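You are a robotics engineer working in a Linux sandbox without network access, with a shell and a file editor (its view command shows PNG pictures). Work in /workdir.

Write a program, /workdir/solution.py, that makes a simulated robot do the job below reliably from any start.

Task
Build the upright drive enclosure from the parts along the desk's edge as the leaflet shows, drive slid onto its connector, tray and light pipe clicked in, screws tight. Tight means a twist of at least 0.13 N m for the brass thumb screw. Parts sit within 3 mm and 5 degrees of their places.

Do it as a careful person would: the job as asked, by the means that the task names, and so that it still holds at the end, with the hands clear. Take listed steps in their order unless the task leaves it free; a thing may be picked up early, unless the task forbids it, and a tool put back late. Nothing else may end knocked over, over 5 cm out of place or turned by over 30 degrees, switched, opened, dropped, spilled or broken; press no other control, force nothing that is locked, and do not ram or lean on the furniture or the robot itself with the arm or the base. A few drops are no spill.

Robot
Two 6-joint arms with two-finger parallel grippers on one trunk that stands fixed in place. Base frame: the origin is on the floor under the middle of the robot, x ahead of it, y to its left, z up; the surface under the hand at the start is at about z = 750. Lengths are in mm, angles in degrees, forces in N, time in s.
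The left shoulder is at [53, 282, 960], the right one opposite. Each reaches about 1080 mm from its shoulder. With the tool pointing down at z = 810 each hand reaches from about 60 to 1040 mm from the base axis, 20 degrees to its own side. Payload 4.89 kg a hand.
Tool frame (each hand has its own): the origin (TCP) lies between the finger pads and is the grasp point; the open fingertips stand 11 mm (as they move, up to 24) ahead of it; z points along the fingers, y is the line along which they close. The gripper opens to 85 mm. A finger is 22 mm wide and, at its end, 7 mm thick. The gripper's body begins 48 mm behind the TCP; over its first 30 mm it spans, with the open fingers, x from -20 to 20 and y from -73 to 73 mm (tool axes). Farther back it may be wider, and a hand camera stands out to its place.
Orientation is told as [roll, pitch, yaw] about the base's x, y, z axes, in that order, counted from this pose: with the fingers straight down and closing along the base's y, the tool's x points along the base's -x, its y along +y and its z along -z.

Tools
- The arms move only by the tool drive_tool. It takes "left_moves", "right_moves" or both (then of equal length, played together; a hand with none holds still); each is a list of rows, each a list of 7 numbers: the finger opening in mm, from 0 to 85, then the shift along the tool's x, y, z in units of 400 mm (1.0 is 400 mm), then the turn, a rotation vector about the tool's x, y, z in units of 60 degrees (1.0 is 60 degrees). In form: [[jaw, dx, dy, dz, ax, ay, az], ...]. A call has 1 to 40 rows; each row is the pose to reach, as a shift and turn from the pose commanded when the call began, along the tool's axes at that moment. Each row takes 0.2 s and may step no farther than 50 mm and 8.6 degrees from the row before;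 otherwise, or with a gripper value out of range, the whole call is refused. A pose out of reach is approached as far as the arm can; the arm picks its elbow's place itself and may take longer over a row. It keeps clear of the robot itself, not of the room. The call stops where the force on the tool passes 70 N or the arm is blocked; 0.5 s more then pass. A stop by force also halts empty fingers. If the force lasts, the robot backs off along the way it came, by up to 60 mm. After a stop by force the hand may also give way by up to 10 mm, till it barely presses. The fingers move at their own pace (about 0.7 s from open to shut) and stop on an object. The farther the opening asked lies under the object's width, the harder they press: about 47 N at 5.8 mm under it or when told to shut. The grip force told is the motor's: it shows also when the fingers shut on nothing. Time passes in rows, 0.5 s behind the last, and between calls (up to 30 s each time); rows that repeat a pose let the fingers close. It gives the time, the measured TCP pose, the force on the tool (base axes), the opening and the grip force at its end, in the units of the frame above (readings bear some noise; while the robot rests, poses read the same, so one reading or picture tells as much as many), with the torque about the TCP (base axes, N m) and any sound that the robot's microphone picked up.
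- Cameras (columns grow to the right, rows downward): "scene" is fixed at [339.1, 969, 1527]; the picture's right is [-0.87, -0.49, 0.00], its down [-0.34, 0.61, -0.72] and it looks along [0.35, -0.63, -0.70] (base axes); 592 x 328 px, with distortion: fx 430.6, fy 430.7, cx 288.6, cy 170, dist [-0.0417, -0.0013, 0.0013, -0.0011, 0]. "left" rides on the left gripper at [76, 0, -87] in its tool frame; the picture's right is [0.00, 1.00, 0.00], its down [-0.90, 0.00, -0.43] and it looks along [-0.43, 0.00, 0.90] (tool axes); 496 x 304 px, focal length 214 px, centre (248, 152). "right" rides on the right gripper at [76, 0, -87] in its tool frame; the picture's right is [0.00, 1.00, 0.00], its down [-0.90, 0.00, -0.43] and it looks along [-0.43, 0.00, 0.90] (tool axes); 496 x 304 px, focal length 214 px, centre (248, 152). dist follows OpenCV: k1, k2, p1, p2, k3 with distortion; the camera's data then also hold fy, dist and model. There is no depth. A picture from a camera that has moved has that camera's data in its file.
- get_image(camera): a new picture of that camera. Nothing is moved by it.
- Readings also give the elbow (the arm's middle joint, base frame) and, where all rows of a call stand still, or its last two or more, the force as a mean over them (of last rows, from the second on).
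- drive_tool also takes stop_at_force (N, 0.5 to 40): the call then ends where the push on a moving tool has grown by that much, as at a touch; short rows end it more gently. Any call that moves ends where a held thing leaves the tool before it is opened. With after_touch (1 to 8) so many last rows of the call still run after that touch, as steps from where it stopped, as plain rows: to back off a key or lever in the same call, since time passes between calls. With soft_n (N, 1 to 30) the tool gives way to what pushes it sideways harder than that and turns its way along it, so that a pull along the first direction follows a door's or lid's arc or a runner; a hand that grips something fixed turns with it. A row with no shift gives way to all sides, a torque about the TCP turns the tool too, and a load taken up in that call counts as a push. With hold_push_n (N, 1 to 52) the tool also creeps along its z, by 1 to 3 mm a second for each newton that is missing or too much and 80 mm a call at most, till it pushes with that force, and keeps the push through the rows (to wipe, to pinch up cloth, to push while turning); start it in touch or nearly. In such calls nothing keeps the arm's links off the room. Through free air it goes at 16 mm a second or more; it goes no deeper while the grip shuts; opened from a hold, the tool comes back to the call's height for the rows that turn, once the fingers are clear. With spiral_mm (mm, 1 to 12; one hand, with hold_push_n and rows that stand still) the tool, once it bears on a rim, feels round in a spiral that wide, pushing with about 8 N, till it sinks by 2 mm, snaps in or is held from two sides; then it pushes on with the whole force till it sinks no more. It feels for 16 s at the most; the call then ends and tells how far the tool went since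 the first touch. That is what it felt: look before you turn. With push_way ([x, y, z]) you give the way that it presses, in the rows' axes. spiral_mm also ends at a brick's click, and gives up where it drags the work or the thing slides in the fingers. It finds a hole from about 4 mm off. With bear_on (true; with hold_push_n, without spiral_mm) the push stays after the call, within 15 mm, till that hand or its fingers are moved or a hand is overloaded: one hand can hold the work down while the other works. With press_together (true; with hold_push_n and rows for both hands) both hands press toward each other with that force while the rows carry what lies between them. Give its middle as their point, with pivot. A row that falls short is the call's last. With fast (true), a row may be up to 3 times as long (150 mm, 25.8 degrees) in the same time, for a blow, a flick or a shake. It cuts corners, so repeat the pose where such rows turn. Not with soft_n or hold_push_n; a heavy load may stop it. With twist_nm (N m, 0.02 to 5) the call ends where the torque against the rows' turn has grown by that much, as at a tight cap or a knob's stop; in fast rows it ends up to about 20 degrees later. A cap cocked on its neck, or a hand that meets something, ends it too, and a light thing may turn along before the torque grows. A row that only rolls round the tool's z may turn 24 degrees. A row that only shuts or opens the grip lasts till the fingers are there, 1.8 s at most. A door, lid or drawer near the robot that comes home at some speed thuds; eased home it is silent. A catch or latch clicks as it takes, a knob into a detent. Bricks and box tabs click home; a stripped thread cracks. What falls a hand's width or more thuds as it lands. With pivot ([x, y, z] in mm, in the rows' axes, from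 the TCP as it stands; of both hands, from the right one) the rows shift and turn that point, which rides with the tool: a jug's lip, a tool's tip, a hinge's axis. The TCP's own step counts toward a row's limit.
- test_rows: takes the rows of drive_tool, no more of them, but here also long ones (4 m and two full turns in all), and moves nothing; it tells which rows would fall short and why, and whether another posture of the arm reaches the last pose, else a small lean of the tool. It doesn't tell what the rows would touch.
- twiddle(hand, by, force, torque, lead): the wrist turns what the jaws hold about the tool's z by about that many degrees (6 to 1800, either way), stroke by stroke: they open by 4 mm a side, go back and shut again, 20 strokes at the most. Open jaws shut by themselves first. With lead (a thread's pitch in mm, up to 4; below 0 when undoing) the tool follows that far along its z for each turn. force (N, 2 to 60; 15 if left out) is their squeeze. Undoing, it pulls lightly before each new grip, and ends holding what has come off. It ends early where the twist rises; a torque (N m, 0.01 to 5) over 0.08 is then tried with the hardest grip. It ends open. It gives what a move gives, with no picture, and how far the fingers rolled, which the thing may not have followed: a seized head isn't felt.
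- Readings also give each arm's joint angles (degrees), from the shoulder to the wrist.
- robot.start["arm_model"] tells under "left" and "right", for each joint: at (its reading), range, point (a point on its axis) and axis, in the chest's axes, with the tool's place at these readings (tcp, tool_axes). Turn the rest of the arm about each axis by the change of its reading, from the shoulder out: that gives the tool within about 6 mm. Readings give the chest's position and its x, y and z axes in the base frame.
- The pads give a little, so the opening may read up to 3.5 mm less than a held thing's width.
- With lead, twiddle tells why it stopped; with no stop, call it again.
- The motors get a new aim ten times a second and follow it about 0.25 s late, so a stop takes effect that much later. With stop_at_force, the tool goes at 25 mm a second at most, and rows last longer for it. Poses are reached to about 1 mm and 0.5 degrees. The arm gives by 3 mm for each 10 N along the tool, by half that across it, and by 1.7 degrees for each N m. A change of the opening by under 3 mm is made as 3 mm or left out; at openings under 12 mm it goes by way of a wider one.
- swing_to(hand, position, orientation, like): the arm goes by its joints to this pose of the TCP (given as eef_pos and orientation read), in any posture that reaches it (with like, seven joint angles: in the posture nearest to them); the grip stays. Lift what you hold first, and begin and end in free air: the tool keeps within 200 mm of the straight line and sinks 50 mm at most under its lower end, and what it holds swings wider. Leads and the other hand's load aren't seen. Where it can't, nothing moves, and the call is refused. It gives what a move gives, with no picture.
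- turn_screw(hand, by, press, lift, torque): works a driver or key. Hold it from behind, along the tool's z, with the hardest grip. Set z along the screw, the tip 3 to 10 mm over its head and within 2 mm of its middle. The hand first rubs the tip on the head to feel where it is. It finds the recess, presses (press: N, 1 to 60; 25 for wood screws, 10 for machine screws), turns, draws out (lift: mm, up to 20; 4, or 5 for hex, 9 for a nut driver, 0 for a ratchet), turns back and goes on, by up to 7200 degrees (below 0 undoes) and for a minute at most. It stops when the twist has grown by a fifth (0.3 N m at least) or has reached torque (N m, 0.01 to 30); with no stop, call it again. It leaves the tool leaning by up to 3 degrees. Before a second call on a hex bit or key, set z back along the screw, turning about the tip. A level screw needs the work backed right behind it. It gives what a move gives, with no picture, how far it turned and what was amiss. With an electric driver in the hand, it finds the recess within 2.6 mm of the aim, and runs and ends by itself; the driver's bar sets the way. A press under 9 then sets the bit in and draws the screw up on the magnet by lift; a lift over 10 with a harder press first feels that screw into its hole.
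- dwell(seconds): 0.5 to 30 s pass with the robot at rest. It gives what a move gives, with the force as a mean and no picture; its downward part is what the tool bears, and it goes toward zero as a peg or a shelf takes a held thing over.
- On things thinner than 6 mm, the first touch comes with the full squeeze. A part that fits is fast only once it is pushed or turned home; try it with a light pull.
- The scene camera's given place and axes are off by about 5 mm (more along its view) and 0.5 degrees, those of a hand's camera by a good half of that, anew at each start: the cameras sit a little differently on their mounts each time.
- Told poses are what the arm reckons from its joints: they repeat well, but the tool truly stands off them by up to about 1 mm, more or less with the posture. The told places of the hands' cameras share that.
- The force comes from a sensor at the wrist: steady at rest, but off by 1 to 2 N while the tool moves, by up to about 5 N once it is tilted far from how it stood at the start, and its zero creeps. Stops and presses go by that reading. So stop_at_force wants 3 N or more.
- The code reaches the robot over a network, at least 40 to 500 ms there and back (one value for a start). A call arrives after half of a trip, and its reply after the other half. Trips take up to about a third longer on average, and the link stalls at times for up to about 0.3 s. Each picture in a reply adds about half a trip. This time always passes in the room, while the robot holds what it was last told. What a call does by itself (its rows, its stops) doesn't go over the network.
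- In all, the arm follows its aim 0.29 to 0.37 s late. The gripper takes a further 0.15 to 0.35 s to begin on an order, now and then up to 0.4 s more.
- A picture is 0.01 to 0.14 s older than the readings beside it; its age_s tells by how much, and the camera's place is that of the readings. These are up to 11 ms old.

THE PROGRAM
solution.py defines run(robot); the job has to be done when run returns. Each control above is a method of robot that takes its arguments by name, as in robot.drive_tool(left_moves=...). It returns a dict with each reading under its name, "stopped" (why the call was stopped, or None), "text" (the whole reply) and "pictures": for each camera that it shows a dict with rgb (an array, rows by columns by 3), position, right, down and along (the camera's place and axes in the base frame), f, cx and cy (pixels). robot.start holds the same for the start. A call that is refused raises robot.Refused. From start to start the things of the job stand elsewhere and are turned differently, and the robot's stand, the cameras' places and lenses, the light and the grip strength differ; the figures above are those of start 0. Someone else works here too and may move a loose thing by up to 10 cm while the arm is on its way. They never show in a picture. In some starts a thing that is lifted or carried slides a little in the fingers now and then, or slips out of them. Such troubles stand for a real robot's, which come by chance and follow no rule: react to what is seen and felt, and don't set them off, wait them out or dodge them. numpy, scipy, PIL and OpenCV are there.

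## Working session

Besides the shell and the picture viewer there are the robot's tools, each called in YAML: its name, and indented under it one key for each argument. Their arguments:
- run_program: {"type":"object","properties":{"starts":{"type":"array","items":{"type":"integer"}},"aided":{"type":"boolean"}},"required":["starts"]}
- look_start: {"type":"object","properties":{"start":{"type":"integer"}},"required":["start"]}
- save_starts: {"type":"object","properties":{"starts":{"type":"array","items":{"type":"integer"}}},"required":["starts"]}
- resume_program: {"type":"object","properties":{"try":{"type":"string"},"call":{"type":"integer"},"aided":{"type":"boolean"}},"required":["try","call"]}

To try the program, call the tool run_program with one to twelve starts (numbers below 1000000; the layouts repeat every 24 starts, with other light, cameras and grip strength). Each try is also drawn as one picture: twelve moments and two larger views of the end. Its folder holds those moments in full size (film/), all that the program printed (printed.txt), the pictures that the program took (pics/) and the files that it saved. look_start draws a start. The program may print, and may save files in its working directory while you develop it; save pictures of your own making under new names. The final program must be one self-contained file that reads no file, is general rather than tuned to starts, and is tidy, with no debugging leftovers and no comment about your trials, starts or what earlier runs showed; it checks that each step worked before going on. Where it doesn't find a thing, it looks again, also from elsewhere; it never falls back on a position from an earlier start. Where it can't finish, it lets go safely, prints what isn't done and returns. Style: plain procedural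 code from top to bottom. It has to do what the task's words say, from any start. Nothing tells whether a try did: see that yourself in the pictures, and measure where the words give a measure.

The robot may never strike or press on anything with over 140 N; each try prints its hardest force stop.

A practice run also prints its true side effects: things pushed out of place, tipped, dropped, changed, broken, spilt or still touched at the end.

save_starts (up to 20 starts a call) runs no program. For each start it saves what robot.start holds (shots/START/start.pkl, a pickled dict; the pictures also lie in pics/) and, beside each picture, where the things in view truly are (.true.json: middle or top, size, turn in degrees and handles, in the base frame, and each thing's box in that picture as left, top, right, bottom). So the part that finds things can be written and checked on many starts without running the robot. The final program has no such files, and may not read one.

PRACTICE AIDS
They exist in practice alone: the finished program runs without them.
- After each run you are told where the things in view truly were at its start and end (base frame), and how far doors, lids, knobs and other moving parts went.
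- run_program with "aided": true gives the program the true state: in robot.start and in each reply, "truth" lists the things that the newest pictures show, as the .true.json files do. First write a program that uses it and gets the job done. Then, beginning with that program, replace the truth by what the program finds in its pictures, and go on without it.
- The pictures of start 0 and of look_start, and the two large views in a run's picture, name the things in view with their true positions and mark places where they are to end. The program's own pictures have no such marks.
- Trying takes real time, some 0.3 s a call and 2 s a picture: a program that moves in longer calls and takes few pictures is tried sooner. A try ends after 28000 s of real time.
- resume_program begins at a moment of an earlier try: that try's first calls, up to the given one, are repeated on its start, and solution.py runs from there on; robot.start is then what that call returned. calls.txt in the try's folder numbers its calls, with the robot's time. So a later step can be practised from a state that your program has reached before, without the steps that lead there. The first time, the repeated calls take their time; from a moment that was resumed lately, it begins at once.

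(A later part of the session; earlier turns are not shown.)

```bash
cd /workdir; cat dev/src/80_hands.py
```

```text
# ---------------------------------------------------------------- handling parts

# How far a part that has just been placed may be seen from its seat, along x, y and z.
LEEWAYS = dict.fromkeys(ORDER, (4, 4, 2.5)) | {'pad': (28, 6, 7), 'board': (4, 4, 4), 'drive': (12, 4, 2.5), 'screw': (4, 4, 8)}
# How far above its seat a part may seem to stop and yet have passed all that it could catch on.
SHORTFALLS = {'tray': 6, 'board': 11, 'drive': 7, 'wedge': 25, 'sleeve': 11}


def grasp(hold, thing, views):
    """Comes up to the thing, looks once more and shuts the jaws on it. Gives the tool's pose aimed at, or None."""
    side, relative = hold.side, inv(thing.pose) @ hold.at
    if not travel(side, hold.at @ shift(z=-APPROACH), hold.width + SLACK) or not confirm(thing, views, look(side), 0.25):
        return None
    at = thing.pose @ relative
    state.shunned.append(at)
    settle(side, at @ shift(z=-30), at[:3, 3], 0.6)
    feel(side, at, 4)
    if norm((tool(side) - at)[:3, 3]) > 3.5:
        raise Setback(f'the fingers met something on their way to the {thing.kind}')
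    settle(side, at, at[:3, 3], 0.45)
    if thing.kind == 'stand':
        # Its pegs are so short that the fingertips have to be right down on the plate, and shut gently.
        set_jaws(side, hold.width + 6)
        feel(side, shift(z=-8) @ tool(side), 2)
        set_jaws(side, hold.width - 1.5)
    set_jaws(side, 0)
    if abs(opening(side) - hold.width) > hold.play or not gripping(side):
        raise miss(thing, 'is not squarely between the jaws')
    return state.shunned.pop()


def pick_up(thing, hold):
    """Looks at the thing and lifts it. Tells whether it still lay so that the hold could be had."""
    side, views = hold.side, inspect(hold.side, thing)
    hold = best(holds([hold], thing.pose, on_desk(thing)))
    at = hold and grasp(hold, thing, views)
    if at is None:
        return False
    x, _, z, _, pitch, _ = step_of(inv(tool(side)) @ at)
    thing.hand = thing.side = side
    thing.origin, thing.grip, thing.in_hand = thing.pose, hold, shift(x, 0, z) @ turn(y=pitch) @ inv(hold.pose)
    if move(side, shift(z=LIFT) @ tool(side), 5, stop_at_force=16):
        if gripping(side):
            move(side, at, 3)
            let_go(side)
        raise Setback(f'the {thing.kind} did not come along')
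    return True


def slipped(thing):
    return opening(thing.hand) < thing.grip.width - thing.grip.play - 1.5 or not gripping(thing.hand)


def look_past(thing):
    """Takes a picture with the thing in hand. A large one shows whether it has slid down or swung in the fingers."""
    if slipped(thing):
        raise Setback(f'the {thing.kind} has left the hand')
    side = thing.hand
    view, across = look(side), tool(side)[:3, 1]
    if thing.kind in ('tray', 'drive', 'sleeve'):
        pads = shift(*carry(tool(side), np.array([0, 0, fingertip(opening(side)) - 8])))
        pads = pads @ turn(z=np.degrees(np.arctan2(-across[0], across[1])))
        _, match = fit([body(thing)], [view], pads, (0.4, 0.2, 0.4, 0.2, 0.4, 0.2), on_desk())
        slide, better = hunt([body(thing)], [view], pads, (1.2, 0.2, 8, 0.2, 4, 0.2), on_desk())
        if better > max(0.42, match + 0.12):
            thing.pose = slide @ thing.pose
            thing.in_hand = inv(tool(side)) @ thing.pose
    view.hand.append(body(thing))
    return view


def line_up(thing, pose, tolerance=0.2):
    """Brings the held thing to the pose, with most care for its lower end."""
    foot = SHAPES[thing.kind].corners.min(axis=0) * (0, 0, 1)
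    settle(thing.hand, pose @ inv(thing.in_hand), carry(pose, foot), tolerance)


def let_go(side):
    if thing := held(side):
        thing.hand = None
    set_jaws(side, min(85, opening(side) + SLACK))
    back = (tool(side) @ shift(z=-way) for way in range(5, APPROACH + 1, 8))
    drive(side, list(itertools.takewhile(lambda pose: joints(side, pose) is not None, back)))


def touch_down(side):
    """Lowers the hand until its load, or else its fingers, meet something."""
    depth = lowest(hand_bodies(tool(side), opening(side))) - DESK + 4
    drive(side, straight(tool(side), shift(z=-depth) @ tool(side), 2), stop_at_force=6)


def put_down(thing, pose):
    """Stands the held thing on the desk. If it touches early, it may have slid in the fingers, and is tried once more."""
    side = thing.hand
    for _ in range(2):
        arrived = travel(side, shift(z=25) @ pose @ inv(thing.in_hand))
        look_past(thing)
        if arrived:
            line_up(thing, shift(z=18) @ pose, 0.5)
        touch_down(side)
        if thing.pose[2, 3] < pose[2, 3] + 6:
            break
    thing.doubted, thing.pose = abs(thing.pose[2, 3] - pose[2, 3]) > 6, pose
    let_go(side)


def sink(thing, level, beyond, within):
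    """Lowers the held thing to the level, or as far beyond it, and feels round for the way in wherever it catches.

    The board is too long to be steered well by that, so it is also tried nearer and nearer to the post behind its slot.
    """
    side = thing.hand
    for attempt in range(7 if thing.kind == 'board' else 4):
        feel(side, shift(z=level - beyond - thing.pose[2, 3]) @ tool(side))
        if thing.pose[2, 3] > level + within and not attempt:
            look_past(thing)
        if thing.pose[2, 3] > level + within and thing.kind == 'board' and attempt in (1, 2, 4):
            for way in (0, 0, 5), 1.8 * part('tray').pose[:3, 0]:
                move(side, shift(*way) @ tool(side))
        elif thing.pose[2, 3] > level + within:
            press(side, 10, spiral_mm=3)
            press(side, 1)
        if thing.pose[2, 3] < level + within:
            return
    raise Setback(f'the {thing.kind} does not go in')


def sink_pins(thing, pose, aside, depth):
    """Feels for the surface beside the holes first, then sinks the thing's pins that deep under it."""
    side = thing.hand
    move(side, shift(*aside) @ pose @ inv(thing.in_hand))
    if not feel(side, shift(z=-14) @ tool(side), 1.5):
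        raise Setback(f'the {thing.kind} meets nothing')
    surface = thing.pose[2, 3]
    move(side, shift(z=6) @ tool(side))
    line_up(thing, shift(z=thing.pose[2, 3] - pose[2, 3]) @ pose)
    sink(thing, surface - depth, 4, 1.3)


def click_home(side):
    """Presses down ever harder until there is a click. Tells whether there was one."""
    for push in 15, 30, 45, 52:
        press(side, push)
        if state.clicked:
            break
    press(side, 1)
    return state.clicked


def connect(thing):
    """Slides the drive onto its connector while the other hand steadies the tray by its thick post.

    The connector sits low, so the push comes from the drive's rear and slopes down: that keeps the drive level.
    """
    tray = part('tray')
    pair = best(push_holds(thing.pose, tray.pose, on_desk(thing, tray)))
    if not pair or grasp(pair.helper, tray, []) is None or grasp(pair.pusher, thing, []) is None:
        raise Setback('the hands get no hold to push the drive')
    side, level, anchor = pair.pusher.side, tool(pair.pusher.side), tool(pair.helper.side)
    along, sloping = tray.pose[:3, 0], (tray.pose @ turn(y=(15, 9, 20)[state.setbacks.count(state.finished) % 3]))[:3, 0]
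    state.clicked = False
    for push in 8, 8, 12, 17, 22, 27, 33, 39, 45, 52, 52:
        before, aside = tool(side), force(side) @ tool(side)[:3, 1]
        easing = np.array([0, 0.1 * aside, 0, 0, turn_of(inv(before) @ level)[1], 0])
        press(side, push, sloping if push > 8 else along, [before @ nudge(easing * min(1, row / 4)) for row in range(1, 11)])
        gone = (tool(side) - before)[:3, 3] @ along
        if push == 8:
            thing.pose = thing.pose @ shift(gone)
        elif state.clicked or gone > 7:
            break
    for _ in range(2):
        press(side, 1, sloping)
    if state.clicked:
        thing.pose = seat_of(thing.step) @ shift(DRIVE_TRAVEL)
    relocate(tray, shift(*(tool(pair.helper.side) - anchor)[:2, 3]) @ tray.pose)
    let_go(side)
    let_go(pair.helper.side)
    if not state.clicked:
        raise Setback('the drive does not go onto its connector')


def tighten(side):
    """Starts the thread of the gripped screw without letting go, then turns it down stroke by stroke."""
    rolls = (tool(side) @ turn(z=angle) for angle in range(20, 181, 20))
    press(side, 5, poses=list(itertools.takewhile(lambda pose: joints(side, pose, 5) is not None, rolls)), twist_nm=0.5)
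    for _ in range(5):
        reason = note(state.robot.twiddle(hand=side, by=1800, torque=0.2, lead=0.8))['stopped']
        if reason:
            break
    let_go(side)
    if 'rose to the torque' not in (reason or ''):
        raise Setback('the screw does not run down and tighten')


def poke(grips, pose, obstacles):
    """Brings shut fingertips down to the pose, or as near as they get. Gives the hand."""
    hold = best(holds(grips, pose, obstacles))
    if not hold or not travel(hold.side, shift(z=25) @ hold.at, 0):
        raise Setback('the fingertips have no room')
    settle(hold.side, shift(z=12) @ hold.at, pose[:3, 3], 0.3)
    feel(hold.side, shift(z=-12) @ tool(hold.side), 2)
    return hold.side


def sweep(thing, hold):
    """Pushes the thing to the hold's spot with shut fingertips, provided that it still lies where it did."""
    before, way = crown(thing), hold.spot @ inv(thing.pose)
    inspect(hold.side, thing)
    if norm(crown(thing) - before) < 4:
        side = poke([hold], before, on_desk(thing))
        start = tool(side)
        feel(side, way @ start, 4)
        thing.pose = shift(*(tool(side) - start)[:2, 3]) @ thing.pose
        move(side, shift(z=LIFT) @ tool(side))
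        inspect(side, thing)


def slide(thing, hold):
    """Slides the enclosure over the desk until the part by which it is held has come to the hold's spot."""
    side, way = hold.side, hold.spot @ inv(thing.pose)
    views = inspect(side, thing)
    hold = best(holds([hold], thing.pose, on_desk(thing), 0))
    if hold and grasp(hold, thing, views) is not None:
        start = tool(side)
        move(side, way @ start, 3, stop_at_force=25)
        relocate(thing, tool(side) @ inv(start) @ thing.pose)
        let_go(side)
        inspect(side, thing)


def unseat(thing, reason):
    """Notes that a part which seemed to be placed is still loose."""
    thing.step, thing.doubted = None, True
    return Setback(f'the {thing.kind} {reason}')


def misfit(thing):
    """Looks at a part that has been placed. Gives the shift and turn of its top from where it should be."""
    base, shape = part(thing.step.base), SHAPES[thing.kind]
    views = inspect(thing.side, base, subject=thing)
    frame, tilt, fits = shift(*top_of(thing) - base.pose[:3, 3]) @ base.pose, 100 / shape.radius, []
    for x, z in [(x, 0) for x in fan(24, 6)] if thing.kind == 'pad' else [(0, z) for z in range(0, 31, 5)]:
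        guess = frame @ shift(x, 0, z) @ inv(frame)
        motion, match = displacement([(shape, guess @ thing.pose)], views, guess @ frame, (1.5, 0.4, 1.5, tilt, tilt, 1),
                                     on_desk(thing))
        fits.append((match - 0.08 * bool(x or z), motion @ guess))
    match, motion = max(fits, key=lambda result: result[0])
    error = step_of(inv(frame) @ motion @ frame)
    astray = (abs(error[:3]) > LEEWAYS[thing.kind]).any()
    if match < 0.3 or astray or colourless(thing.kind, motion @ thing.pose, views):
        thing.pose = motion @ thing.pose
        raise unseat(thing, 'is not in its seat')
    return error


def level_pad(pad):
    """Feels whether the pad is down in its pocket. From the rim it is rubbed round under the fingertips till it drops."""
    angles = np.linspace(0, 4 * np.pi, 39)
    for reach in 5, 6, 8, 10:
        error = misfit(pad)
        seat = seat_of(pad.step)
        side = poke(NUDGES, seat @ shift(error[0], 0, 10), on_desk(pad))
        press(side, 4)
        proud = lowest(hand_bodies(tool(side), 0)) - top_of(pad)[2]
        level = max(proud, error[2] - 0.6) < 0.25 * (reach - 4) and norm(error[3:5]) < reach - 1
        if not level:
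            path = np.minimum(1, angles / 7) * [reach * np.cos(angles) - error[0], 3.5 * np.sin(angles), 0 * angles]
            drive(side, [shift(*seat[:3, :3] @ point) @ tool(side) for point in [*path.T, (-error[0], 0, 0)]],
                  stop_at_force=25)
        move(side, shift(z=LIFT) @ tool(side))
        if level:
            return
    raise Setback('the pad does not drop into its pocket')


def right_wedge(wedge):
    """Looks at the wedge. Where it leans out to one side, jaws that shut across the post behind it stand it up."""
    known, tray = dict(vars(wedge)), part('tray')
    with contextlib.suppress(Setback):
        return misfit(wedge)
    vars(wedge).update(known)
    hold = best(holds(WEDGE_GRIPS, tray.pose, on_desk(tray)))
    if hold and grasp(hold, tray, []) is not None:
        let_go(hold.side)
    return misfit(wedge)


def press_pipe(pipe):
    """Clicks the light pipe home. It is white on white: what shows that it is there is that its dark hole is covered."""
    for view in inspect(pipe.side, part('sleeve'), subject=pipe):
        spots = carry(seat_of(pipe.step), np.array([[(0, y, 0) for y in (0, -13, 13)]]))
        hole, *beside = colours_at(view.rgb, project(view, spots)[0])[0].mean(axis=1)
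        if hole < 0.33 * max(beside) and in_sight(view, spots[0], on_desk(pipe, part('sleeve')))[0]:
            raise unseat(pipe, 'is not in its hole')
    side = poke(POKES, seat_of(pipe.step) @ shift(z=11), on_desk(pipe))
    clicked = click_home(side)
    move(side, shift(z=LIFT) @ tool(side))
    if not clicked:
        raise unseat(pipe, 'does not click in')


def finish(thing):
    """Checks that a part which has been placed sits right, and makes it fast."""
    if thing.kind == 'pad':
        return level_pad(thing)
    if thing.kind == 'pipe':
        return press_pipe(thing)
    error = right_wedge(thing) if thing.kind == 'wedge' else misfit(thing)
    if thing.kind == 'drive':
        connect(thing)
    elif thing.kind == 'screw':
        hold = best(holds([thing.grip], shift(z=error[2]) @ thing.pose, on_desk(thing)))
        if not hold or grasp(hold, part('sleeve'), []) is None:
            raise Setback('the hand gets no hold on the screw')
        tighten(hold.side)


def fit_in(thing, step, spin, views):
    """Puts the held thing in its seat, spun about its axis as given. Tells whether it is fast already."""
    side, kind = thing.hand, thing.kind

    def over(rise, along=0):
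        return seat_of(step) @ shift(along, 0, rise) @ spin

    arrived = travel(side, over(step.entry + 6, -10 * (kind == 'board')) @ inv(thing.in_hand))
    if not confirm(part(step.base), views, look_past(thing), 0.36):
        raise Setback(f'the {step.base} has moved')
    if not arrived:
        raise Setback(f'the {kind} met something on its way')
    state.clicked = False
    if kind in ('rail', 'screw'):
        sink_pins(thing, over(step.entry), -8 * np.sign(step.seat[0, 3]) * seat_of(step)[:3, 0], 4 if kind == 'rail' else 5.5)
    else:
        line_up(thing, over(step.entry))
        sink(thing, over(step.drop)[2, 3], 0 if step.drop else 5, SHORTFALLS.get(kind, 3))
    if kind == 'tray' and not click_home(side):
        raise Setback('the tray does not click in')
    if kind == 'pad':
        line_up(thing, over(max(step.drop, thing.pose[2, 3] - seat_of(step)[2, 3] + 0.5)))
    thing.hand, thing.pose, thing.step = None, over(0), step
    (tighten if kind == 'screw' else let_go)(side)
    return kind in ('tray', 'screw')


# ---------------------------------------------------------------- the job

ATTEMPTS = 7


def advance(step):
    """Makes one move toward getting the step done, and tells whether it is done."""
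    state.spare = 3
    if placed(step):
        finish(placed(step))
        return True
    state.spare = 6
    if step.base == 'stand' and norm(step_of(inv(state.site) @ part('stand').pose)) > 6:
        raise Setback('the stand has been moved')
    if step.base:
        state.site = part('stand').pose
    thing, hold = next_move(step)
    state.spare = 3
    if hold.spot is not None:
        if thing.step:
            slide(thing, hold)
        elif not hold.width:
            sweep(thing, hold)
        elif pick_up(thing, hold):
            put_down(thing, hold.at @ inv(hold.pose))
        return False
    if step.base:
        before, views = seat_of(step), inspect(hold.side, part(step.base), step.seat[:3, 3])
        hold = norm(seat_of(step) - before) < 10 and best(seat_holds([hold], step, on_desk(thing)))
        return hold and pick_up(thing, hold) and fit_in(
            thing, step, inv(seat_of(step)) @ shift(z=-step.drop) @ hold.at @ inv(hold.pose), views)
    if norm(step_of(inv(state.site) @ thing.pose)) > 4 and pick_up(thing, hold):
        put_down(thing, state.site)
    inspect(hold.side, thing)
    thing.step = step if norm(step_of(inv(state.site) @ thing.pose)) < 4 else None
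    return thing.step


def build():
    """Does the steps that are left.

    Until the tray is on, the site is still open to choice. Until the sleeve is on, a mishap may have upset wedge and rail.
    """
    if not part('sleeve').step:
        state.finished = min(state.finished, ORDER.index('wedge'))
    if state.finished < 2:
        part('stand').step, state.finished = None, 0
        choose_site()
    for step in STEPS[state.finished:]:
        if not any(advance(step) for _ in range(12)):
            raise Setback(f'the {step.kind} gets no nearer to its seat')
        state.finished, state.clicked = state.finished + 1, False


def adopt(thing, within):
    """A part that lies so near to its free seat counts as placed there, until a close look shows otherwise."""
    for step in STEPS[2:]:
        if step.kind == thing.kind == ORDER[state.finished] and not placed(step) and not thing.step:
            offset = carry(inv(seat_of(step)), middle_of(thing)) - SHAPES[thing.kind].middle
            if (abs(offset) < ((26, 14, np.inf) if thing.kind == 'pad' else within)).all():
                thing.step, thing.pose, thing.doubted = step, seat_of(step), False


def survey():
    """Finds all things, and looks closely at each part that fell or that was found anew."""
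    views = overview(len(state.setbacks))
    for _ in range(3):
        take_stock(views)
        for thing in [thing for thing in loose() if thing.doubted]:
            with contextlib.suppress(Setback):
                inspect(thing.side, thing)
                adopt(thing, 0.7 * np.array(LEEWAYS[thing.kind]))
            thing.doubted = False
        lost = [thing.kind for thing in loose() if thing.missed]
        if not lost:
            return
    raise Setback(f'the {lost[0]} is not to be found')


def set_aside(thing):
    """Puts the held thing down in a free spot, or else back where it came from."""
    hold = relay(thing, [thing.grip], GRIPS[thing.kind], on_desk(), [])
    try:
        put_down(thing, hold.at @ inv(hold.pose) if hold else thing.origin)
    except Setback:
        if not thing.hand or slipped(thing):
            raise
        put_down(thing, thing.origin)


def free_hands():
    """Puts down what is still held, and brings both arms to rest."""
    state.spare = 3
    for side in SIDES:
        if thing := held(side):
            with contextlib.suppress(Setback):
                set_jaws(side, 0)
            if slipped(thing):
                thing.hand, thing.doubted, thing.pose = None, True, shift(z=DESK - lowest([body(thing)])) @ thing.pose
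                adopt(thing, (12, 14, np.inf))
        if not held(side) and state.jaws[side] < 85:
            let_go(side)
    for thing in filter(None, map(held, SIDES)):
        set_aside(thing)
    for side in sorted(SIDES, key=lambda side: -tool(side)[2, 3]):
        rest(side)


def give_up():
    """Lowers what is still held until it stands on something, and takes the hands away."""
    for side in SIDES:
        if held(side):
            with contextlib.suppress(Setback):
                touch_down(side)
            let_go(side)
        drive(side, raised(side, tool(side), DESK + 310))


def run(robot):
    vars(state).update(robot=robot, reading=robot.start, jaws=dict.fromkeys(SIDES, 85), mounts=dict.fromkeys(SIDES, CAMERA),
                       things=[], homes={}, shunned=[], mirages={kind: [] for kind in SHAPES}, setbacks=[], front=None,
                       clicked=False, finished=0)
    while state.finished < len(STEPS) and state.setbacks.count(state.finished) < ATTEMPTS:
        try:
            if state.setbacks:
                free_hands()
            survey()
            build()
        except (Setback, robot.Refused) as trouble:
            print(f'Setback: {trouble}.')
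            state.setbacks.append(state.finished)
    try:
        free_hands()
    except (Setback, robot.Refused):
        give_up()
    undone = ORDER[state.finished:]
    print(f'Not fitted: {", ".join(undone)}.' if undone else 'The enclosure is built.')
```

```bash
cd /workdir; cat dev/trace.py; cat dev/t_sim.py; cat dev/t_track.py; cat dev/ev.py
```

```text
# ---- dev harness
import pickle, os, sys, glob, time, traceback, builtins
np.set_printoptions(precision=1, suppress=True, linewidth=200); cv2.setNumThreads(1)
LOG = open('log.txt', 'w')
def log(*a): builtins.print(state.robot.n, *a, file=LOG, flush=True)
def print(*a):
    where = '<'.join(f.name for f in traceback.extract_tb(sys.exc_info()[2])[::-1] if f.name not in ('w', 'run', 'build', '_advance')) if sys.exc_info()[2] else ''
    builtins.print(state.robot.n, *a, where); log('!!', *a, where)
def ps(P): return '(%.1f %.1f %.1f yaw %.1f up %s)' % (*P[:3, 3], np.degrees(np.arctan2(P[1, 0], P[0, 0])), np.degrees(np.arcsin(P[2, :2].clip(-1, 1))))
TN = {'stand': 'enclosure stand', 'tray': 'upright tray', 'pad': 'damper pad', 'board': 'bridge board', 'drive': 'archive drive', 'wedge': 'locking wedge', 'rail': 'drive rail', 'sleeve': 'upright sleeve', 'screw': 'brass thumb screw', 'pipe': 'light pipe'}
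def tru(thing):
    T = [t for t in state.robot.truth or [] if t['name'] == TN.get(thing.kind) and 'size' in t]
    if not T: return ''
    t = min(T, key=lambda t: norm(t['centre'] - middle_of(thing))); return 'TRUE-mid %s yaw %d tilt %s' % (t['centre'] - middle_of(thing), t['yaw'], t['tilt'])
class Spy:
    def __init__(s, robot, n=0): s.r = robot; s.n = n; s.start = robot.start; s.Refused = robot.Refused; s.truth = None
    def __getattr__(s, k):
        def f(**kw):
            if vars(s).get('t', 0) > 4600: builtins.print('time cap'); raise SystemExit
            r = getattr(s.r, k)(**kw); s.n += 1; s.t = r.get('t', 0)
            if k == 'get_image': s.truth = r.get('truth'); return r
            h = kw.get('hand') or ('left' if 'left_moves' in kw else 'right')
            chain = [f.name for f in traceback.extract_stack()[-8:-1] if f.name not in ('w', 'drive', 'move', 'advance', 'build', 'run', '<module>')][-3:]
            extra = [l.split(';')[0].replace('the force on the tool changed by as much as was asked', 'force') for l in r['text'].split('\n') if not l.startswith(('left_', 'right_', 'chest', 't:')) and 'joints allow' not in l]
            log('  .', '>'.join(chain), h[0], len(kw.get(h + '_moves', [])), *(f'{a[:4]}={b}' for a, b in kw.items() if a in ('hold_push_n', 'spiral_mm')), r[h + '_eef_pos'], r[h + '_orientation'], 'F', r[h + '_force'], 'w', r[h + '_gripper_width'], *extra)
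            return r
        return f
def wrap(name, after):
    f = globals()[name]
    def w(*a, **k):
        before = a[0].pose if a and hasattr(a[0], 'pose') else None
        r = f(*a, **k); after(r, before, *a); return r
    globals()[name] = w
def _saved(v, _, side):
    v.name = f'{state.robot.n:04d}'
    pickle.dump(dict({k: x for k, x in vars(v).items() if k != 'hand'}, w=opening(side), side=side, truth=state.robot.truth, things=[dict(vars(t), step=bool(t.step)) for t in state.things]), open(f'v{v.name}.pkl', 'wb'))
wrap('look', _saved)
FITS = []
def _fit(r, _, bodies, views, frame, *a): FITS.append('%s %.2f' % (step_of(inv(frame) @ r[0] @ frame), r[1]))
wrap('fit', _fit)
_track = track
def track(thing, views):
    FITS.clear(); b = thing.pose
    try: _track(thing, views)
    finally: log(' track', thing.kind, max(f[-4:] for f in FITS), 'moved', step_of(inv(b) @ thing.pose), ps(thing.pose), tru(thing))
wrap('confirm', lambda r, b, t, *a: log(' confirm', t.kind, r, *FITS[-2 - r:]))
wrap('look_past', lambda r, b, t: log(' inhand', t.kind, *FITS[-2:], 'moved', step_of(inv(b) @ t.pose), 'APPLIED' * (b is not t.pose), tru(t)))
_misfit = misfit
def misfit(t):
    r = None
    try: r = _misfit(t); return r
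    finally: log(' misfit', t.kind, r, [f[-3:] for f in FITS[-14:]][6 * (t.kind == 'pad'):][:2], max(FITS[-14:], key=lambda f: f[-4:]), tru(t))
REH = []
_rehearse = rehearse
def rehearse():
    REH.append(1); r = _rehearse(); REH.clear(); log('REHEARSE', ps(state.site), r); return r
wrap('next_move', lambda r, b, step: REH or log('MOVE', step.kind, ':', r[0].kind, ps(r[0].pose), r[1].side, 'z', r[1].pose[:3, 2], 'at', r[1].pose[:3, 3], '' if r[1].spot is None else '-> ' + ps(r[1].spot)))
wrap('choose_site', lambda r, b: log('SITE', ps(state.site)))
wrap('take_stock', lambda r, b, v: log('STOCK', state.front, *(f'{t.kind} {t.pose[:3, 3].round()}' for t in state.things if not t.step)))
_advance = advance
def advance(step):
    if step.kind == STOP_AT: raise SystemExit
    d = {k: v for k, v in vars(state).items() if k not in ('robot', 'things')}
    d['things'] = [dict(vars(t), step=t.step and [s is t.step for s in STEPS].index(True)) for t in state.things]; d['n'] = state.robot.n
    pickle.dump(d, open(f'mark_{state.robot.n}_{step.kind}.pkl', 'wb')); return _advance(step)
def begin(robot, name, n):
    d = pickle.load(open(glob.glob(f'/workdir/runs/{name}/mark_{n}_*.pkl')[0], 'rb')); state.shunned = []; state.setbacks = []; state.mirages = {k: [] for k in SHAPES}; vars(state).update(d); state.robot = Spy(robot, d['n']); state.robot.t = robot.start['t']
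    state.things = [SimpleNamespace(**dict(dict(doubted=False, side=t['grip'].side if 'grip' in t else 'left'), **dict(t, step=None if t['step'] is None else STEPS[t['step']]))) for t in d['things']]
    if 'left_eef_pos' in robot.start: state.reading = robot.start
_run = run; ATTEMPTS = 5
STOP_AT = os.path.exists('/workdir/dev/stop') and open('/workdir/dev/stop').read().strip()
def run(robot):
    t0 = time.process_time()
    try:
        if robot.start['t'] < 1: _run(Spy(robot))
        else:
            begin(robot, *min((l.split() for l in open('/workdir/dev/resume')), key=lambda a: abs(robot.start['t'] - pickle.load(open(glob.glob('/workdir/runs/%s/mark_%s_*.pkl' % tuple(a))[0], 'rb'))['reading']['t'])))
            for attempt in range(5):
                try:
                    if attempt: free_hands(); survey()
                    build(); free_hands(); print('built'); break
                except (Setback, robot.Refused) as trouble: print(f'Setback: {trouble}.'); state.setbacks.append(state.finished)
    except SystemExit: pass
    log('END cpu', round(time.process_time() - t0))
"""kinematic dry run: perfect robot, perfect vision"""
from t_plan import *
import traceback
class Refused(Exception): pass
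class Fake:
    Refused=Refused
    def __init__(s):
        s.T=dict(left=shift(702,252,987)@DOWN,right=shift(718,-355,1012)@DOWN); s.w=dict(left=85,right=85); s.calls=s.rows=s.pics=0; s.next_w=None
        s.start=s.reading(); s.start['pictures']={h:dict(f=214,cx=248,cy=152) for h in SIDES}
    def reading(s,stopped=None,text=''):
        r=dict(stopped=stopped,text=text)
        for h in SIDES:
            r[h+'_eef_pos']=s.T[h][:3,3].tolist(); r[h+'_orientation']=Rotation.from_matrix((s.T[h]@DOWN)[:3,:3]).as_euler('xyz',degrees=True).tolist(); r[h+'_gripper_width']=s.w[h]; r[h+'_force']=[0,0,0]
        return r
    def drive_tool(s,left_moves=None,right_moves=None,**o):
        h='left' if left_moves else 'right'; rows=left_moves or right_moves; s.calls+=1; s.rows+=len(rows); T0=P=s.T[h]; stop=None
        for r in rows:
            Q=T0@nudge(np.array(r[1:])*np.repeat((400,60),3)); d=step_of(inv(P)@Q)
            if norm(d[:3])>50 or norm(d[3:])>(24 if norm(d[3:5])<.01 and norm(d[:3])<.01 else 8.6): raise Refused(f'step {d}')
            if joints(h,Q,-4) is None: print('   OUT OF REACH',h,Q[:3,3],joints(h,Q,-np.inf))
            elif abs(joints(h,Q,-4)-joints(h,P,-np.inf)).max()>25: print('   JUMP',h,joints(h,Q,-4),joints(h,P,-np.inf))
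            P=Q
        s.T[h]=P; w=rows[-1][0]; s.w[h]=w if w else (s.w[h] if held(h) else s.next_w or 0)
        return s.reading('touch' if o.get('stop_at_force')==6 and len(rows)<40 else None,'heard: snap' if 'hold_push_n' in o else '')
    def twiddle(s,hand,**o): s.T[hand]=shift(z=-5)@s.T[hand]@turn(z=-100); s.w[hand]=29; return s.reading('rose to the torque')
def flook(side): state.lens=dict(f=214,centre=np.array([247.5,151.5])); state.robot.pics+=1; return SimpleNamespace(hand=[])
def fover(a):
    for side,st in STATIONS.items():
        for x,y,yaw,lean in st: travel(side,shift(x-15*(a%2),y+25*SIDES[side]*(a%3),1060)@turn(z=yaw)@turn(y=-lean)@DOWN,85); flook(side)
_grasp=lib.grasp
def fgrasp(hold,*a):
    state.robot.next_w=hold.width; r=_grasp(hold,*a); state.robot.next_w=None; return r
def fsink(t,level,*a): move(t.hand,shift(z=level-t.pose[2,3])@tool(t.hand))
def fpins(t,pose,aside,depth): line_up(t,pose); move(t.hand,shift(z=-10)@tool(t.hand))
def ffeel(side,goal,stride=0):
    if held(side): goal=shift(z=9)@goal
    elif opening(side)<4: goal=shift(z=0)@goal
    move(side,goal); return True
lib.touch_down=lambda side:move(side,shift(z=-18)@tool(side)); lib.look=flook; lib.overview=fover; lib.track=lambda *a:None; lib.confirm=lambda *a:True; lib.look_past=lambda t:flook(t.hand); lib.grasp=fgrasp; lib.sink=fsink; lib.sink_pins=fpins; lib.feel=ffeel
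lib.refined=lambda k,P,*a:(P,0.5+0.5*any(np.allclose(P,t.pose) for t in state.things))
def fmisfit(t): inspect(t.grip.side,part(t.step.base),subject=t); return np.zeros(6)
lib.misfit=fmisfit; _ins=lib.inspect; lib.inspect=lambda *a,**k:_ins(*a,**k)[:0]
OUT=[]
_nm=lib.next_move
def fnm(step):
    t,h=_nm(step); OUT.append(f'{t.kind}:{h.side[0]}{h.cost:.0f}'+('' if h.spot is None else '->'+ps(h.spot))); return t,h
lib.next_move=fnm
_cs=lib.choose_site
def fcs(): _cs(); OUT.clear()
lib.choose_site=fcs
class Stop(Exception): pass
def fprint(m):
    print('  ',m)
    if 'Setback' in m: print('     ','>'.join(f.name for f in traceback.extract_tb(sys.exc_info()[2])[3:]),state.finished); pickle.dump(([dict(vars(t),step=t.step and [x is t.step for x in STEPS].index(True)) for t in state.things],state.site),open(f'/tmp/fail{s}.pkl','wb')); raise Stop
lib.print=fprint
for s in map(int,sys.argv[1:]):
    lib.take_stock=lambda v:setup(s); r=Fake(); t0=time.time()
    try: run(r)
    except Stop: pass
    print(s,'calls',r.calls,'pics',r.pics,'%.0fs'%(time.time()-t0),ps(state.site),*[o for o in OUT if '->' in o or int(o.split(':')[1][1:])>14],flush=True); OUT.clear()
"""regression of search() over recorded track events of loose things"""
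from ev import *
n=0; t0=time.time(); part_,parts=map(int,sys.argv[1].split('/'))
for i,(run,ns,k,l) in enumerate(events('track',*sys.argv[2:3],runs=sys.argv[3:] or ('035','036'))):
    if i%parts!=part_: continue
    V=load(run,ns[-2:]); xyz=np.array(re.search(r'\(([-\d. ]+) yaw',l)[1].split(),float)
    t=min((t for t in state.things if t.kind==k),key=lambda t:norm(t.pose[:3,3]-xyz))
    if t.step: continue
    P,m=search(t,V); tr=truth_of(V[-1],k,P) or truth_of(V[0],k,P); n+=1
    if not tr: continue
    yaw=np.degrees(np.arctan2(P[1,0],P[0,0])); tilt=np.degrees(np.arccos(P[2,2].clip(-1,1)))
    bad=k not in('board','drive') and abs(tilt-tr.tilt)>6
    if k in('stand','sleeve','tray') and tr.tilt<10: bad|=abs((yaw-tr.yaw+180)%360-180)>2
    if k in('board','drive') and tilt<10: bad|=abs((yaw+90-tr.yaw+180)%360-180)>4
    if bad or m<.4 or norm(tr.err)>2.6: print(run,ns[-1],k,'%.2f'%m,ps(P),'err',tr.err.round(1),tr.yaw,tr.tilt,'BAD'*bool(bad),flush=True)
print(n,time.time()-t0)
"""recorded events for offline regression"""
from dv import *
import re
TN={v:k for k,v in NAMES.items()}
def events(what,kind=r'\w+',runs=('035','036')):
    for r in runs:
        for f in sorted(glob.glob(f'/workdir/runs/{r}*/log.txt')):
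            run=f.split('/')[-2]; ns=sorted(int(g[-8:-4]) for g in glob.glob(f'/workdir/runs/{run}/v*.pkl'))
            for l in open(f):
                if m:=re.match(rf'(\d+)\s+{what} ({kind}) (?!holder)',l): yield run,[n for n in ns if n<=int(m[1])][-3:],m[2],l
def load(run,ns):
    V=[xview(run,'%04d'%n) for n in ns]; v=V[-1]
    state.things=v.things; state.mirages={k:[] for k in SHAPES}; state.lens=dict(f=v.f,centre=v.centre); used=[]
    for t in state.things:
        t.doubted=getattr(t,'doubted',False)
        if t.step: t.step=None; t.was=True
    for st in STEPS:
        c=[t for t in state.things if t.kind==st.kind and getattr(t,'was',0) and not t.step]
        if c: min(c,key=lambda t:0 if not st.base else norm((t.pose-part(st.base).pose@st.seat)[:3,3])).step=st
    return V
def truth_of(v,kind,P):
    m=carry(P,SHAPES[kind].middle); T=[t for t in v.truth or [] if t['name']==TN[kind] and 'size' in t]
    if not T: return None
    t=min(T,key=lambda t:norm(t['centre']-m)); return SimpleNamespace(err=t['centre']-m,yaw=t['yaw'],tilt=t['tilt'])
def ps(P): return '(%.1f %.1f %.1f) x %s z %s'%(*P[:3,3],P[:3,0].round(1),P[:3,2].round(1))
```

```bash
cd /workdir; cat dev/dv.py dev/t_plan.py dev/lay.py dev/stress.py dev/build.sh dev/py dev/lib.py 2>/dev/null | cut -c1-220 | head -260; df -h /workdir | tail -1; free -m; ls runs | tail -15
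```

```text
import os; os.environ['OPENBLAS_NUM_THREADS']='1'
import sys,pickle,glob,time; sys.path[:0]=['/workdir/dev','/workdir']
with open(f'/tmp/lib{os.getpid()}.py','w') as _f: _f.write(''.join(open(f).read() for f in sorted(glob.glob('/workdir/dev/src/*.py'))))
import shutil; shutil.move(_f.name,f'/workdir/dev/l{os.getpid()}'); os.replace(f'/workdir/dev/l{os.getpid()}','/workdir/dev/lib.py')
import lib
from lib import *
from mont import mont
np.set_printoptions(precision=2,suppress=True,linewidth=220)
cv2.setNumThreads(1)
def rundir(s): return f'/workdir/runs/{"011" if s<12 else "012"}_start{s}'
TRUTH=pickle.load(open('/workdir/dev/truth.pkl','rb'))
def load_view(f,mount=None,reading=True):
    d=pickle.load(open(f,'rb')); (h,c),=d['pictures'].items(); r=d.get('last',{h+'_gripper_width':85}); reading=reading and 'last' in d
    T=shift(*c['position']); T[:3,:3]=Rotation.from_matrix(np.array([c['right'],c['down'],c['along']]).T).as_matrix()
    tool=T@inv(lib.CAMERA); w=r[h+'_gripper_width']
    if reading: tool[:3,3]=r[h+'_eef_pos']
    return SimpleNamespace(**vars(make_view(c['rgb'],tool,mount[h] if mount else lib.CAMERA,w,c['f'],np.array([c['cx'],c['cy']])-0.5)),told=T,w=w,side=h,name=f.split('/')[-1][:-4],last=r,truth=d.get('truth'))
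def overlay(view,bodies,K=4,screens=(),pad=12,gain=1.3,size=None,centre=None):
    P=project(view,visible_edges(bodies,view,screens)[0])[0]
    if not len(P): return None
    lo=np.maximum(P.min(0)-pad,0).astype(int); hi=np.minimum(P.max(0)+pad,(496,304)).astype(int)
    if centre is not None:
        c=project(view,np.array(centre,float))[0]; lo=np.maximum(c-pad,0).astype(int); hi=np.minimum(c+pad,(496,304)).astype(int)
        if (hi-lo).min()<5: return None
    if size: K=min(size[0]/(hi-lo)[0],size[1]/(hi-lo)[1])
    im=cv2.resize(np.clip(view.rgb[lo[1]:hi[1],lo[0]:hi[0],::-1]*float(gain),0,255).astype(np.uint8),None,fx=K,fy=K,interpolation=cv2.INTER_CUBIC)
    for p in P: cv2.circle(im,tuple(np.round(((p-lo+0.5)*K-0.5)*8).astype(int)),8,(255,0,255),-1,cv2.LINE_AA,3)
    im=im[::-1,::-1].copy(); cv2.putText(im,getattr(view,'name',''),(3,12),0,0.45,(0,255,255),1)
    return im
def ortho(view,P,u,v,K=8):
    U,V=np.meshgrid(np.arange(u[0],u[1],1/K),np.arange(v[1],v[0],-1/K))
    px,_=project(view,carry(P,np.dstack([U,V,0*U])))
    return colours_at(view.rgb.astype(np.float32),px)
def gridded(im,u,v,K=8,gain=1.5,grid=10):
    im=np.clip(im[:,:,::-1]*float(gain),0,255).astype(np.uint8).copy()
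    for a in range(int(np.ceil(u[0]/grid))*grid,int(u[1]),grid):
        cv2.putText(im,str(a),(int((a-u[0])*K)-8,10),0,0.35,(0,255,255),1)
        for b in range(int(np.ceil(v[0]/grid))*grid,int(v[1]),grid):
            cv2.drawMarker(im,(int((a-u[0])*K),int((v[1]-b)*K)),(0,255,255),0,4)
            cv2.putText(im,str(b),(0,int((v[1]-b)*K)+4),0,0.35,(0,255,255),1)
    return im
def mounts(s):
    f=f'/workdir/v/mount{s}.pkl'
    if not os.path.exists(f):
        pickle.dump({h:calibrate([load_view(g) for g in sorted(glob.glob(rundir(s)+f'/{h}?.pkl'))]) for h in SIDES},open(f,'wb'))
    return pickle.load(open(f,'rb'))
def survey_views(s):
    m=mounts(s); return [load_view(g,m) for h in SIDES for g in sorted(glob.glob(rundir(s)+f'/{h}?.pkl'))]
def run_views(run,pat='*'):
    d=glob.glob(f'/workdir/runs/{run}*')[0]; m=mounts(int(d.split('start')[1]))
    return [load_view(g,m) for p in pat.split() for g in sorted(glob.glob(f'{d}/{p}.pkl'))]
NAMES={'enclosure stand':'stand','upright tray':'tray','damper pad':'pad','bridge board':'board','archive drive':'drive','locking wedge':'wedge','drive rail':'rail','upright sleeve':'sleeve','brass thumb screw':'screw','
def guesses(t):
    k=NAMES[t['name']]; sh=SHAPES[k]; C=shift(*t['centre'][:2],np.mean([t['centre'][2],np.mean(t['foot_top_z'])])); y=t['yaw']; B=shift(*-sh.middle)
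    if k in('board','drive'): return [C@turn(z=y-90)@B]
    if t['tilt']<30: return [C@turn(z=y)@B]
    if k in('tray','rail'): return [C@turn(z=y)@turn(x=sg*t['tilt'])@B for sg in(1,-1)]
    return [C@turn(z=a)@turn(y=t['tilt'])@B for a in range(0,360,20)]
def fit_truth(t,V,screens=()):
    k=NAMES[t['name']]; sh=SHAPES[k]; R=[]
    for g in guesses(t):
        mo,m=fit([(sh,g)],V,shift(*carry(g,sh.middle)),(1,1,1,2,2,6 if k=='pipe' else 1),screens); R.append((m,0,mo@g,g))
    return max(R,key=lambda r:r[0])
def poses(s): return pickle.load(open('/workdir/dev/poses.pkl','rb'))[s]
def pose_of(s,k,i=0): return [P for n,P in poses(s) if n==k][i]
def refit(k,P,V,sp=(1,1,1,.3,.3,1),screens=()):
    mo,m=fit([(SHAPES[k],P)],V,shift(*carry(P,SHAPES[k].middle)),sp,screens); return mo@P,m
def profile(V,P,a,b,u,v,ru,rv,K=20):
    """cross-section: mean edge strength of the line a-b (part frame) shifted by u,v over views"""
    U,W=np.meshgrid(np.arange(*ru,1/K),np.arange(rv[1],rv[0],-1/K)); acc=0
    for view in V:
        im=0
        for t in np.linspace(0,1,25):
            pts=np.array(a)+(np.subtract(b,a))*t+U[...,None]*u+W[...,None]*v
            im=im+colours_at(16*np.sqrt(view.rgb.astype(np.float32)+10),project(view,carry(P,pts))[0])/25
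        im=cv2.GaussianBlur(im,(0,0),2)
        g=np.sqrt((np.gradient(im,axis=0)**2+np.gradient(im,axis=1)**2).sum(2))*K
        acc=acc+g/(g+25)
    return np.repeat((acc/acc.max()*255)[...,None],3,2)
def crop(view,c,r,size=400,gain=1.5):
    c=np.array(c,float); px,d=project(view,c); k=r*view.f/d
    U,W=np.meshgrid(np.linspace(k,-k,size),np.linspace(k,-k,size))
    im=np.clip(colours_at(view.rgb.astype(np.float32),np.dstack([U,W])+px)[:,:,::-1]/255,0,1)**(1/gain)*255
    im=im.astype(np.uint8).copy(); cv2.putText(im,getattr(view,'name',''),(3,12),0,0.45,(0,255,255),1); return im
def xview(run,n):
    f=sorted(glob.glob(f'/workdir/runs/{run}/v{n}*.pkl'))[0]; v=SimpleNamespace(**pickle.load(open(f,'rb'))); v.hand=hand_bodies(v.tool,v.w)[:1]
    v.things=[SimpleNamespace(**t) for t in v.things]; return v
def thing(v,k,i=0): return [t for t in v.things if t.kind==k][i]
def xviews(run,a,b): return [xview(run,f[-8:-4]) for f in sorted(glob.glob(f'/workdir/runs/{run}/v*.pkl')) if a<=int(f[-8:-4])<=b]
def sheet(ims,cols=3,size=330):
    ims=[cv2.resize(i,(size,size)) if i is not None else np.zeros((size,size,3),np.uint8) for i in ims]; ims+=[ims[0]*0]*(-len(ims)%cols)
    cv2.imwrite('/workdir/v/a.png',np.vstack([np.hstack(ims[i:i+cols]) for i in range(0,len(ims),cols)]))
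from lay import *
FR=pickle.load(open('dev/front.pkl','rb'))
def setup(s):
    state.things=things_of(s)
    for t in state.things:
        t.step=None; t.home=t.pose; t.missed=t.doubted=False; t.side='left'
        if t.kind in('pipe','screw') and abs(t.pose[2,2])<.5:
            c=carry(t.pose,SHAPES[t.kind].middle); t.pose=resting(t.kind,turn(y=90),*c[:2],np.degrees(np.arctan2(t.pose[1,2],t.pose[0,2])))
        if t.kind=='rail' and t.pose[2,2]>.9: t.pose=resting('rail',UPRIGHT,*t.pose[:2,3],np.degrees(np.arctan2(t.pose[1,0],t.pose[0,0])),750 if t.pose[2,3]<758.5 else 756)
        if 'holder' in t.kind: t.pose=resting(t.kind,UPRIGHT,*t.pose[:2,3],np.degrees(np.arctan2(t.pose[1,0],t.pose[0,0])))
    state.front=FR[s]; state.homes={t.kind:t.pose[:2,3] for t in state.things}; state.spare=8; state.shunned=[]; state.setbacks=[]; state.finished=0; state.mirages={k:[] for k in SHAPES}
def failed(s):
    setup(s); T,state.site=pickle.load(open(f'/tmp/fail{s}.pkl','rb')); state.spare=6
    state.things=[SimpleNamespace(**dict(t,step=None if t['step'] is None else STEPS[t['step']])) for t in T]
def why(t,grips=None):
    for g in grips or GRIPS[t.kind]:
        for yaw in range(0,360,g.symmetry):
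            at=t.pose@turn(z=yaw)@g.pose; P=at,at@shift(z=-APPROACH),shift(z=LIFT)@at
            if lowest(hand_bodies(at,g.width))<748 or any(joints(g.side,p,6) is None for p in P): continue
            print('  ',g.side,g.fits,at[:3,2],at[:3,0],'desk %.0f'%arm_gap(g.side,at,g.width+SLACK,[]),[(u.kind,int(r)) for u in state.things if u is not t and (r:=min(arm_gap(g.side,p,g.width+SLACK,[body(u)]) for p in P
def ps(P): return '(%.0f,%.0f,%.0f%s)'%(P[0,3],P[1,3],np.degrees(np.arctan2(P[1,0],P[0,0])),'' if P[2,2]>.9 else ' lying')

if __name__=='__main__':
  OUT=[]; _nm=lib.next_move; _re=lib.rehearse
  def fnm(step):
    try: t,h=_nm(step)
    except Setback as e: OUT.append('!!'+str(e)[-14:]); raise
    if h.spot is not None: OUT.append(t.kind)
    return t,h
  def fre():
    t0=time.time(); OUT.clear(); c=_re(); print(' ',s,ps(state.site),'%.0f'%c,*OUT,'%.0fs'%(time.time()-t0),flush=True); return c
  lib.next_move=fnm; lib.rehearse=fre
  for s in map(int,sys.argv[1:]): setup(s); choose_site()
def mark(run,n):
    d=pickle.load(open(glob.glob(f'runs/{run}/mark_{n}_*.pkl')[0],'rb')); vars(state).update(d)
    state.things=[SimpleNamespace(**dict(t,step=None if t['step'] is None else STEPS[t['step']])) for t in d['things']]
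from dv import *
def things_of(s):
    T=[SimpleNamespace(kind=k,pose=P.copy(),hand=None,seat=None) for k,P in poses(s)]
    t=[t for t in TRUTH[s] if t['name']=='enclosure leaflet'][0]
    T.append(SimpleNamespace(kind='leaflet',pose=shift(*t['centre'][:2],750)@turn(z=t['yaw']),hand=None,seat=None)); return T
def draw(things,title='',front=None,K=0.42,extra=()):
    im=np.full((int(520*K),int(1500*K),3),40,np.uint8)
    px=lambda p:np.c_[(780-p[:,1])*K,(1060-p[:,0])*K].round().astype(np.int32)
    for x in range(600,1050,100): cv2.line(im,*map(tuple,px(np.array([[x,780],[x,-720]]))),(70,70,70),1)
    for y in range(-600,700,200): cv2.line(im,*map(tuple,px(np.array([[540,y],[1060,y]]))),(70,70,70) if y else (120,120,120),1)
    if front: cv2.line(im,*map(tuple,px(np.array([[front,780],[front,-720]]))),(0,0,255),1)
    for sh,P,k in sorted([(SHAPES[t.kind],t.pose,t.kind) for t in things],key=lambda b:carry(b[1],b[0].corners)[:,2].max()):
        for so in sh.solids:
            h=cv2.convexHull(px(carry(P,so))); cv2.fillConvexPoly(im,h,[int(c) for c in sh.colour[::-1]*(0.6 if 'holder' in k or k=='leaflet' else 1)]); cv2.polylines(im,[h],True,(0,0,0))
        if k in ARROWS: cv2.fillConvexPoly(im,px(carry(P,ARROWS[k])),(0,0,255))
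    for sh,P in extra:
        for so in sh.solids: cv2.polylines(im,[cv2.convexHull(px(carry(P,so)))],True,(255,0,255))
    cv2.putText(im,title,(3,14),0,0.5,(0,255,255),1); return im
def sheet(ims,out,cols=3):
    ims=ims+[ims[0]*0]*(-len(ims)%cols); cv2.imwrite(out,np.vstack([np.hstack([np.pad(i,((2,2),(2,2),(0,0))) for i in ims[r:r+cols]]) for r in range(0,len(ims),cols)]))
if __name__=='__main__':
    fr={s:desk_area(survey_views(s))[0][0] for s in range(24)}; pickle.dump(fr,open('dev/front.pkl','wb'))
    sheet([draw(things_of(s),str(s),fr[s]) for s in range(24)],'v/lay.png')


# ---- dev stress test: imitates slips by opening the jaws on the way
RATE = dict(stand=.15, tray=.3, pad=.2, board=.5, drive=.3, wedge=.5, rail=.35, sleeve=.25, screw=.35, pipe=.5)
_getattr = Spy.__getattr__
SLIP = SimpleNamespace(thing=None, left=None, rng=None)
def _stress(s, k):
    f = _getattr(s, k)
    def g(**kw):
        if vars(s).get('t', 0) > 4300: builtins.print('time cap'); raise SystemExit
        if k != 'drive_tool': return f(**kw)
        SLIP.rng = SLIP.rng or np.random.default_rng(int(abs(s.start['left_eef_pos'][0] * s.start['right_eef_pos'][1])))
        h = 'left' if 'left_moves' in kw else 'right'; t = held(h); rows = kw[h + '_moves']
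        if not t: SLIP.thing = None; return f(**kw)
        if t is not SLIP.thing:
            SLIP.thing = t; n = vars(t).setdefault('slips', 0) + state.setbacks.count(state.finished)
            SLIP.left = int(4 + SLIP.rng.gamma(2, 10)) if SLIP.rng.random() < RATE.get(t.kind, 0) * (n == 0) else 10 ** 6
        if SLIP.left >= len(rows) or 'hold_push_n' in kw: SLIP.left -= len(rows); return f(**kw)
        cut = max(1, SLIP.left); SLIP.left = 10 ** 6; w = min(85, opening(h) + 9); log('FORCED DROP', t.kind)
        rows = (rows + rows[-1:] * 4)[:min(40, cut + 4)]
        f(**{**kw, h + '_moves': rows[:cut] + [[w, *r[1:]] for r in rows[cut:]]})
        r = dict(f(**{h + '_moves': [[0.0] * 7] * 3}))
        if r[h + '_gripper_width'] < 1: r['stopped'] = 'the held thing left the tool'
        else: r['stopped'] = 'forced drop failed'
        return r
    return g
Spy.__getattr__ = _stress
#!/bin/bash
# build.sh [extra files] -> dev/lib.py (sources only) and solution.py (sources + extras)
cd /workdir; cat dev/src/*.py > dev/lib.py; cat dev/src/*.py "$@" > solution.py
#!/bin/bash
cd /workdir; PYTHONDONTWRITEBYTECODE=1 PYTHONPATH=$PYTHONPATH:/workdir/dev exec python3 "$@"
"""Builds the upright drive enclosure with two arms, guided by the hand cameras.

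Lengths are in mm, angles in degrees and forces in N. A pose is a 4 x 4 matrix,
a shape is a union of convex solids, and a body is a pair of shape and pose.
"""
import contextlib
import functools
import itertools
from types import SimpleNamespace

import cv2
import numpy as np
from numpy.linalg import inv, norm
from scipy.optimize import least_squares
from scipy.spatial import ConvexHull, cKDTree
from scipy.spatial.transform import Rotation


# ---------------------------------------------------------------- geometry

def shift(x=0, y=0, z=0):
    pose = np.eye(4)
    pose[:3, 3] = x, y, z
    return pose


def turn(x=0, y=0, z=0):
    """The pose that turns by this rotation vector."""
    pose = np.eye(4)
    pose[:3, :3] = cv2.Rodrigues(np.radians([x, y, z], dtype=float))[0]
    return pose


def turn_of(pose):
    return Rotation.from_matrix(pose[:3, :3]).as_rotvec(degrees=True)


def nudge(step):
    """The pose made of a shift and a rotation vector, given as six numbers."""
    return shift(*step[:3]) @ turn(*step[3:])


def step_of(pose):
    return np.r_[pose[:3, 3], turn_of(pose)]


def carry(pose, points):
    return points @ pose[:3, :3].T + pose[:3, 3]


def moved(bodies, motion):
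    return [(shape, motion @ pose) for shape, pose in bodies]


def unit(vectors):
    return vectors / (norm(vectors, axis=-1, keepdims=True) + 1e-9)


def box(xs, ys, zs):
    """The corners of a box; a single number stands for a width about zero."""
    spans = [span if np.ndim(span) else (-span / 2, span / 2) for span in (xs, ys, zs)]
    return np.array(list(itertools.product(*spans)), float)


def ring(diameter, z, x=0, y=0, sides=16):
    angles = np.arange(sides) * 2 * np.pi / sides
    return np.c_[x + diameter / 2 * np.cos(angles), y + diameter / 2 * np.sin(angles), np.full(sides, z)]


def rod(diameter, zs, x=0, y=0, sides=16):
    return np.vstack([ring(diameter, z, x, y, sides) for z in zs])


def both_sides(*solids):
    return [corners * (1, side, 1) for corners in solids for side in (1, -1)]


/dev/vda        252G   11G   71G  14% /
               total        used        free      shared  buff/cache   available
Mem:            3984         373        3302          13         570        3611
Swap:              0           0           0
045_start81
045_start82
045_start83
046_start84
046_start85
046_start86
046_start87
046_start88
046_start89
046_start90
046_start91
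046_start92
046_start93
046_start94
046_start95
```

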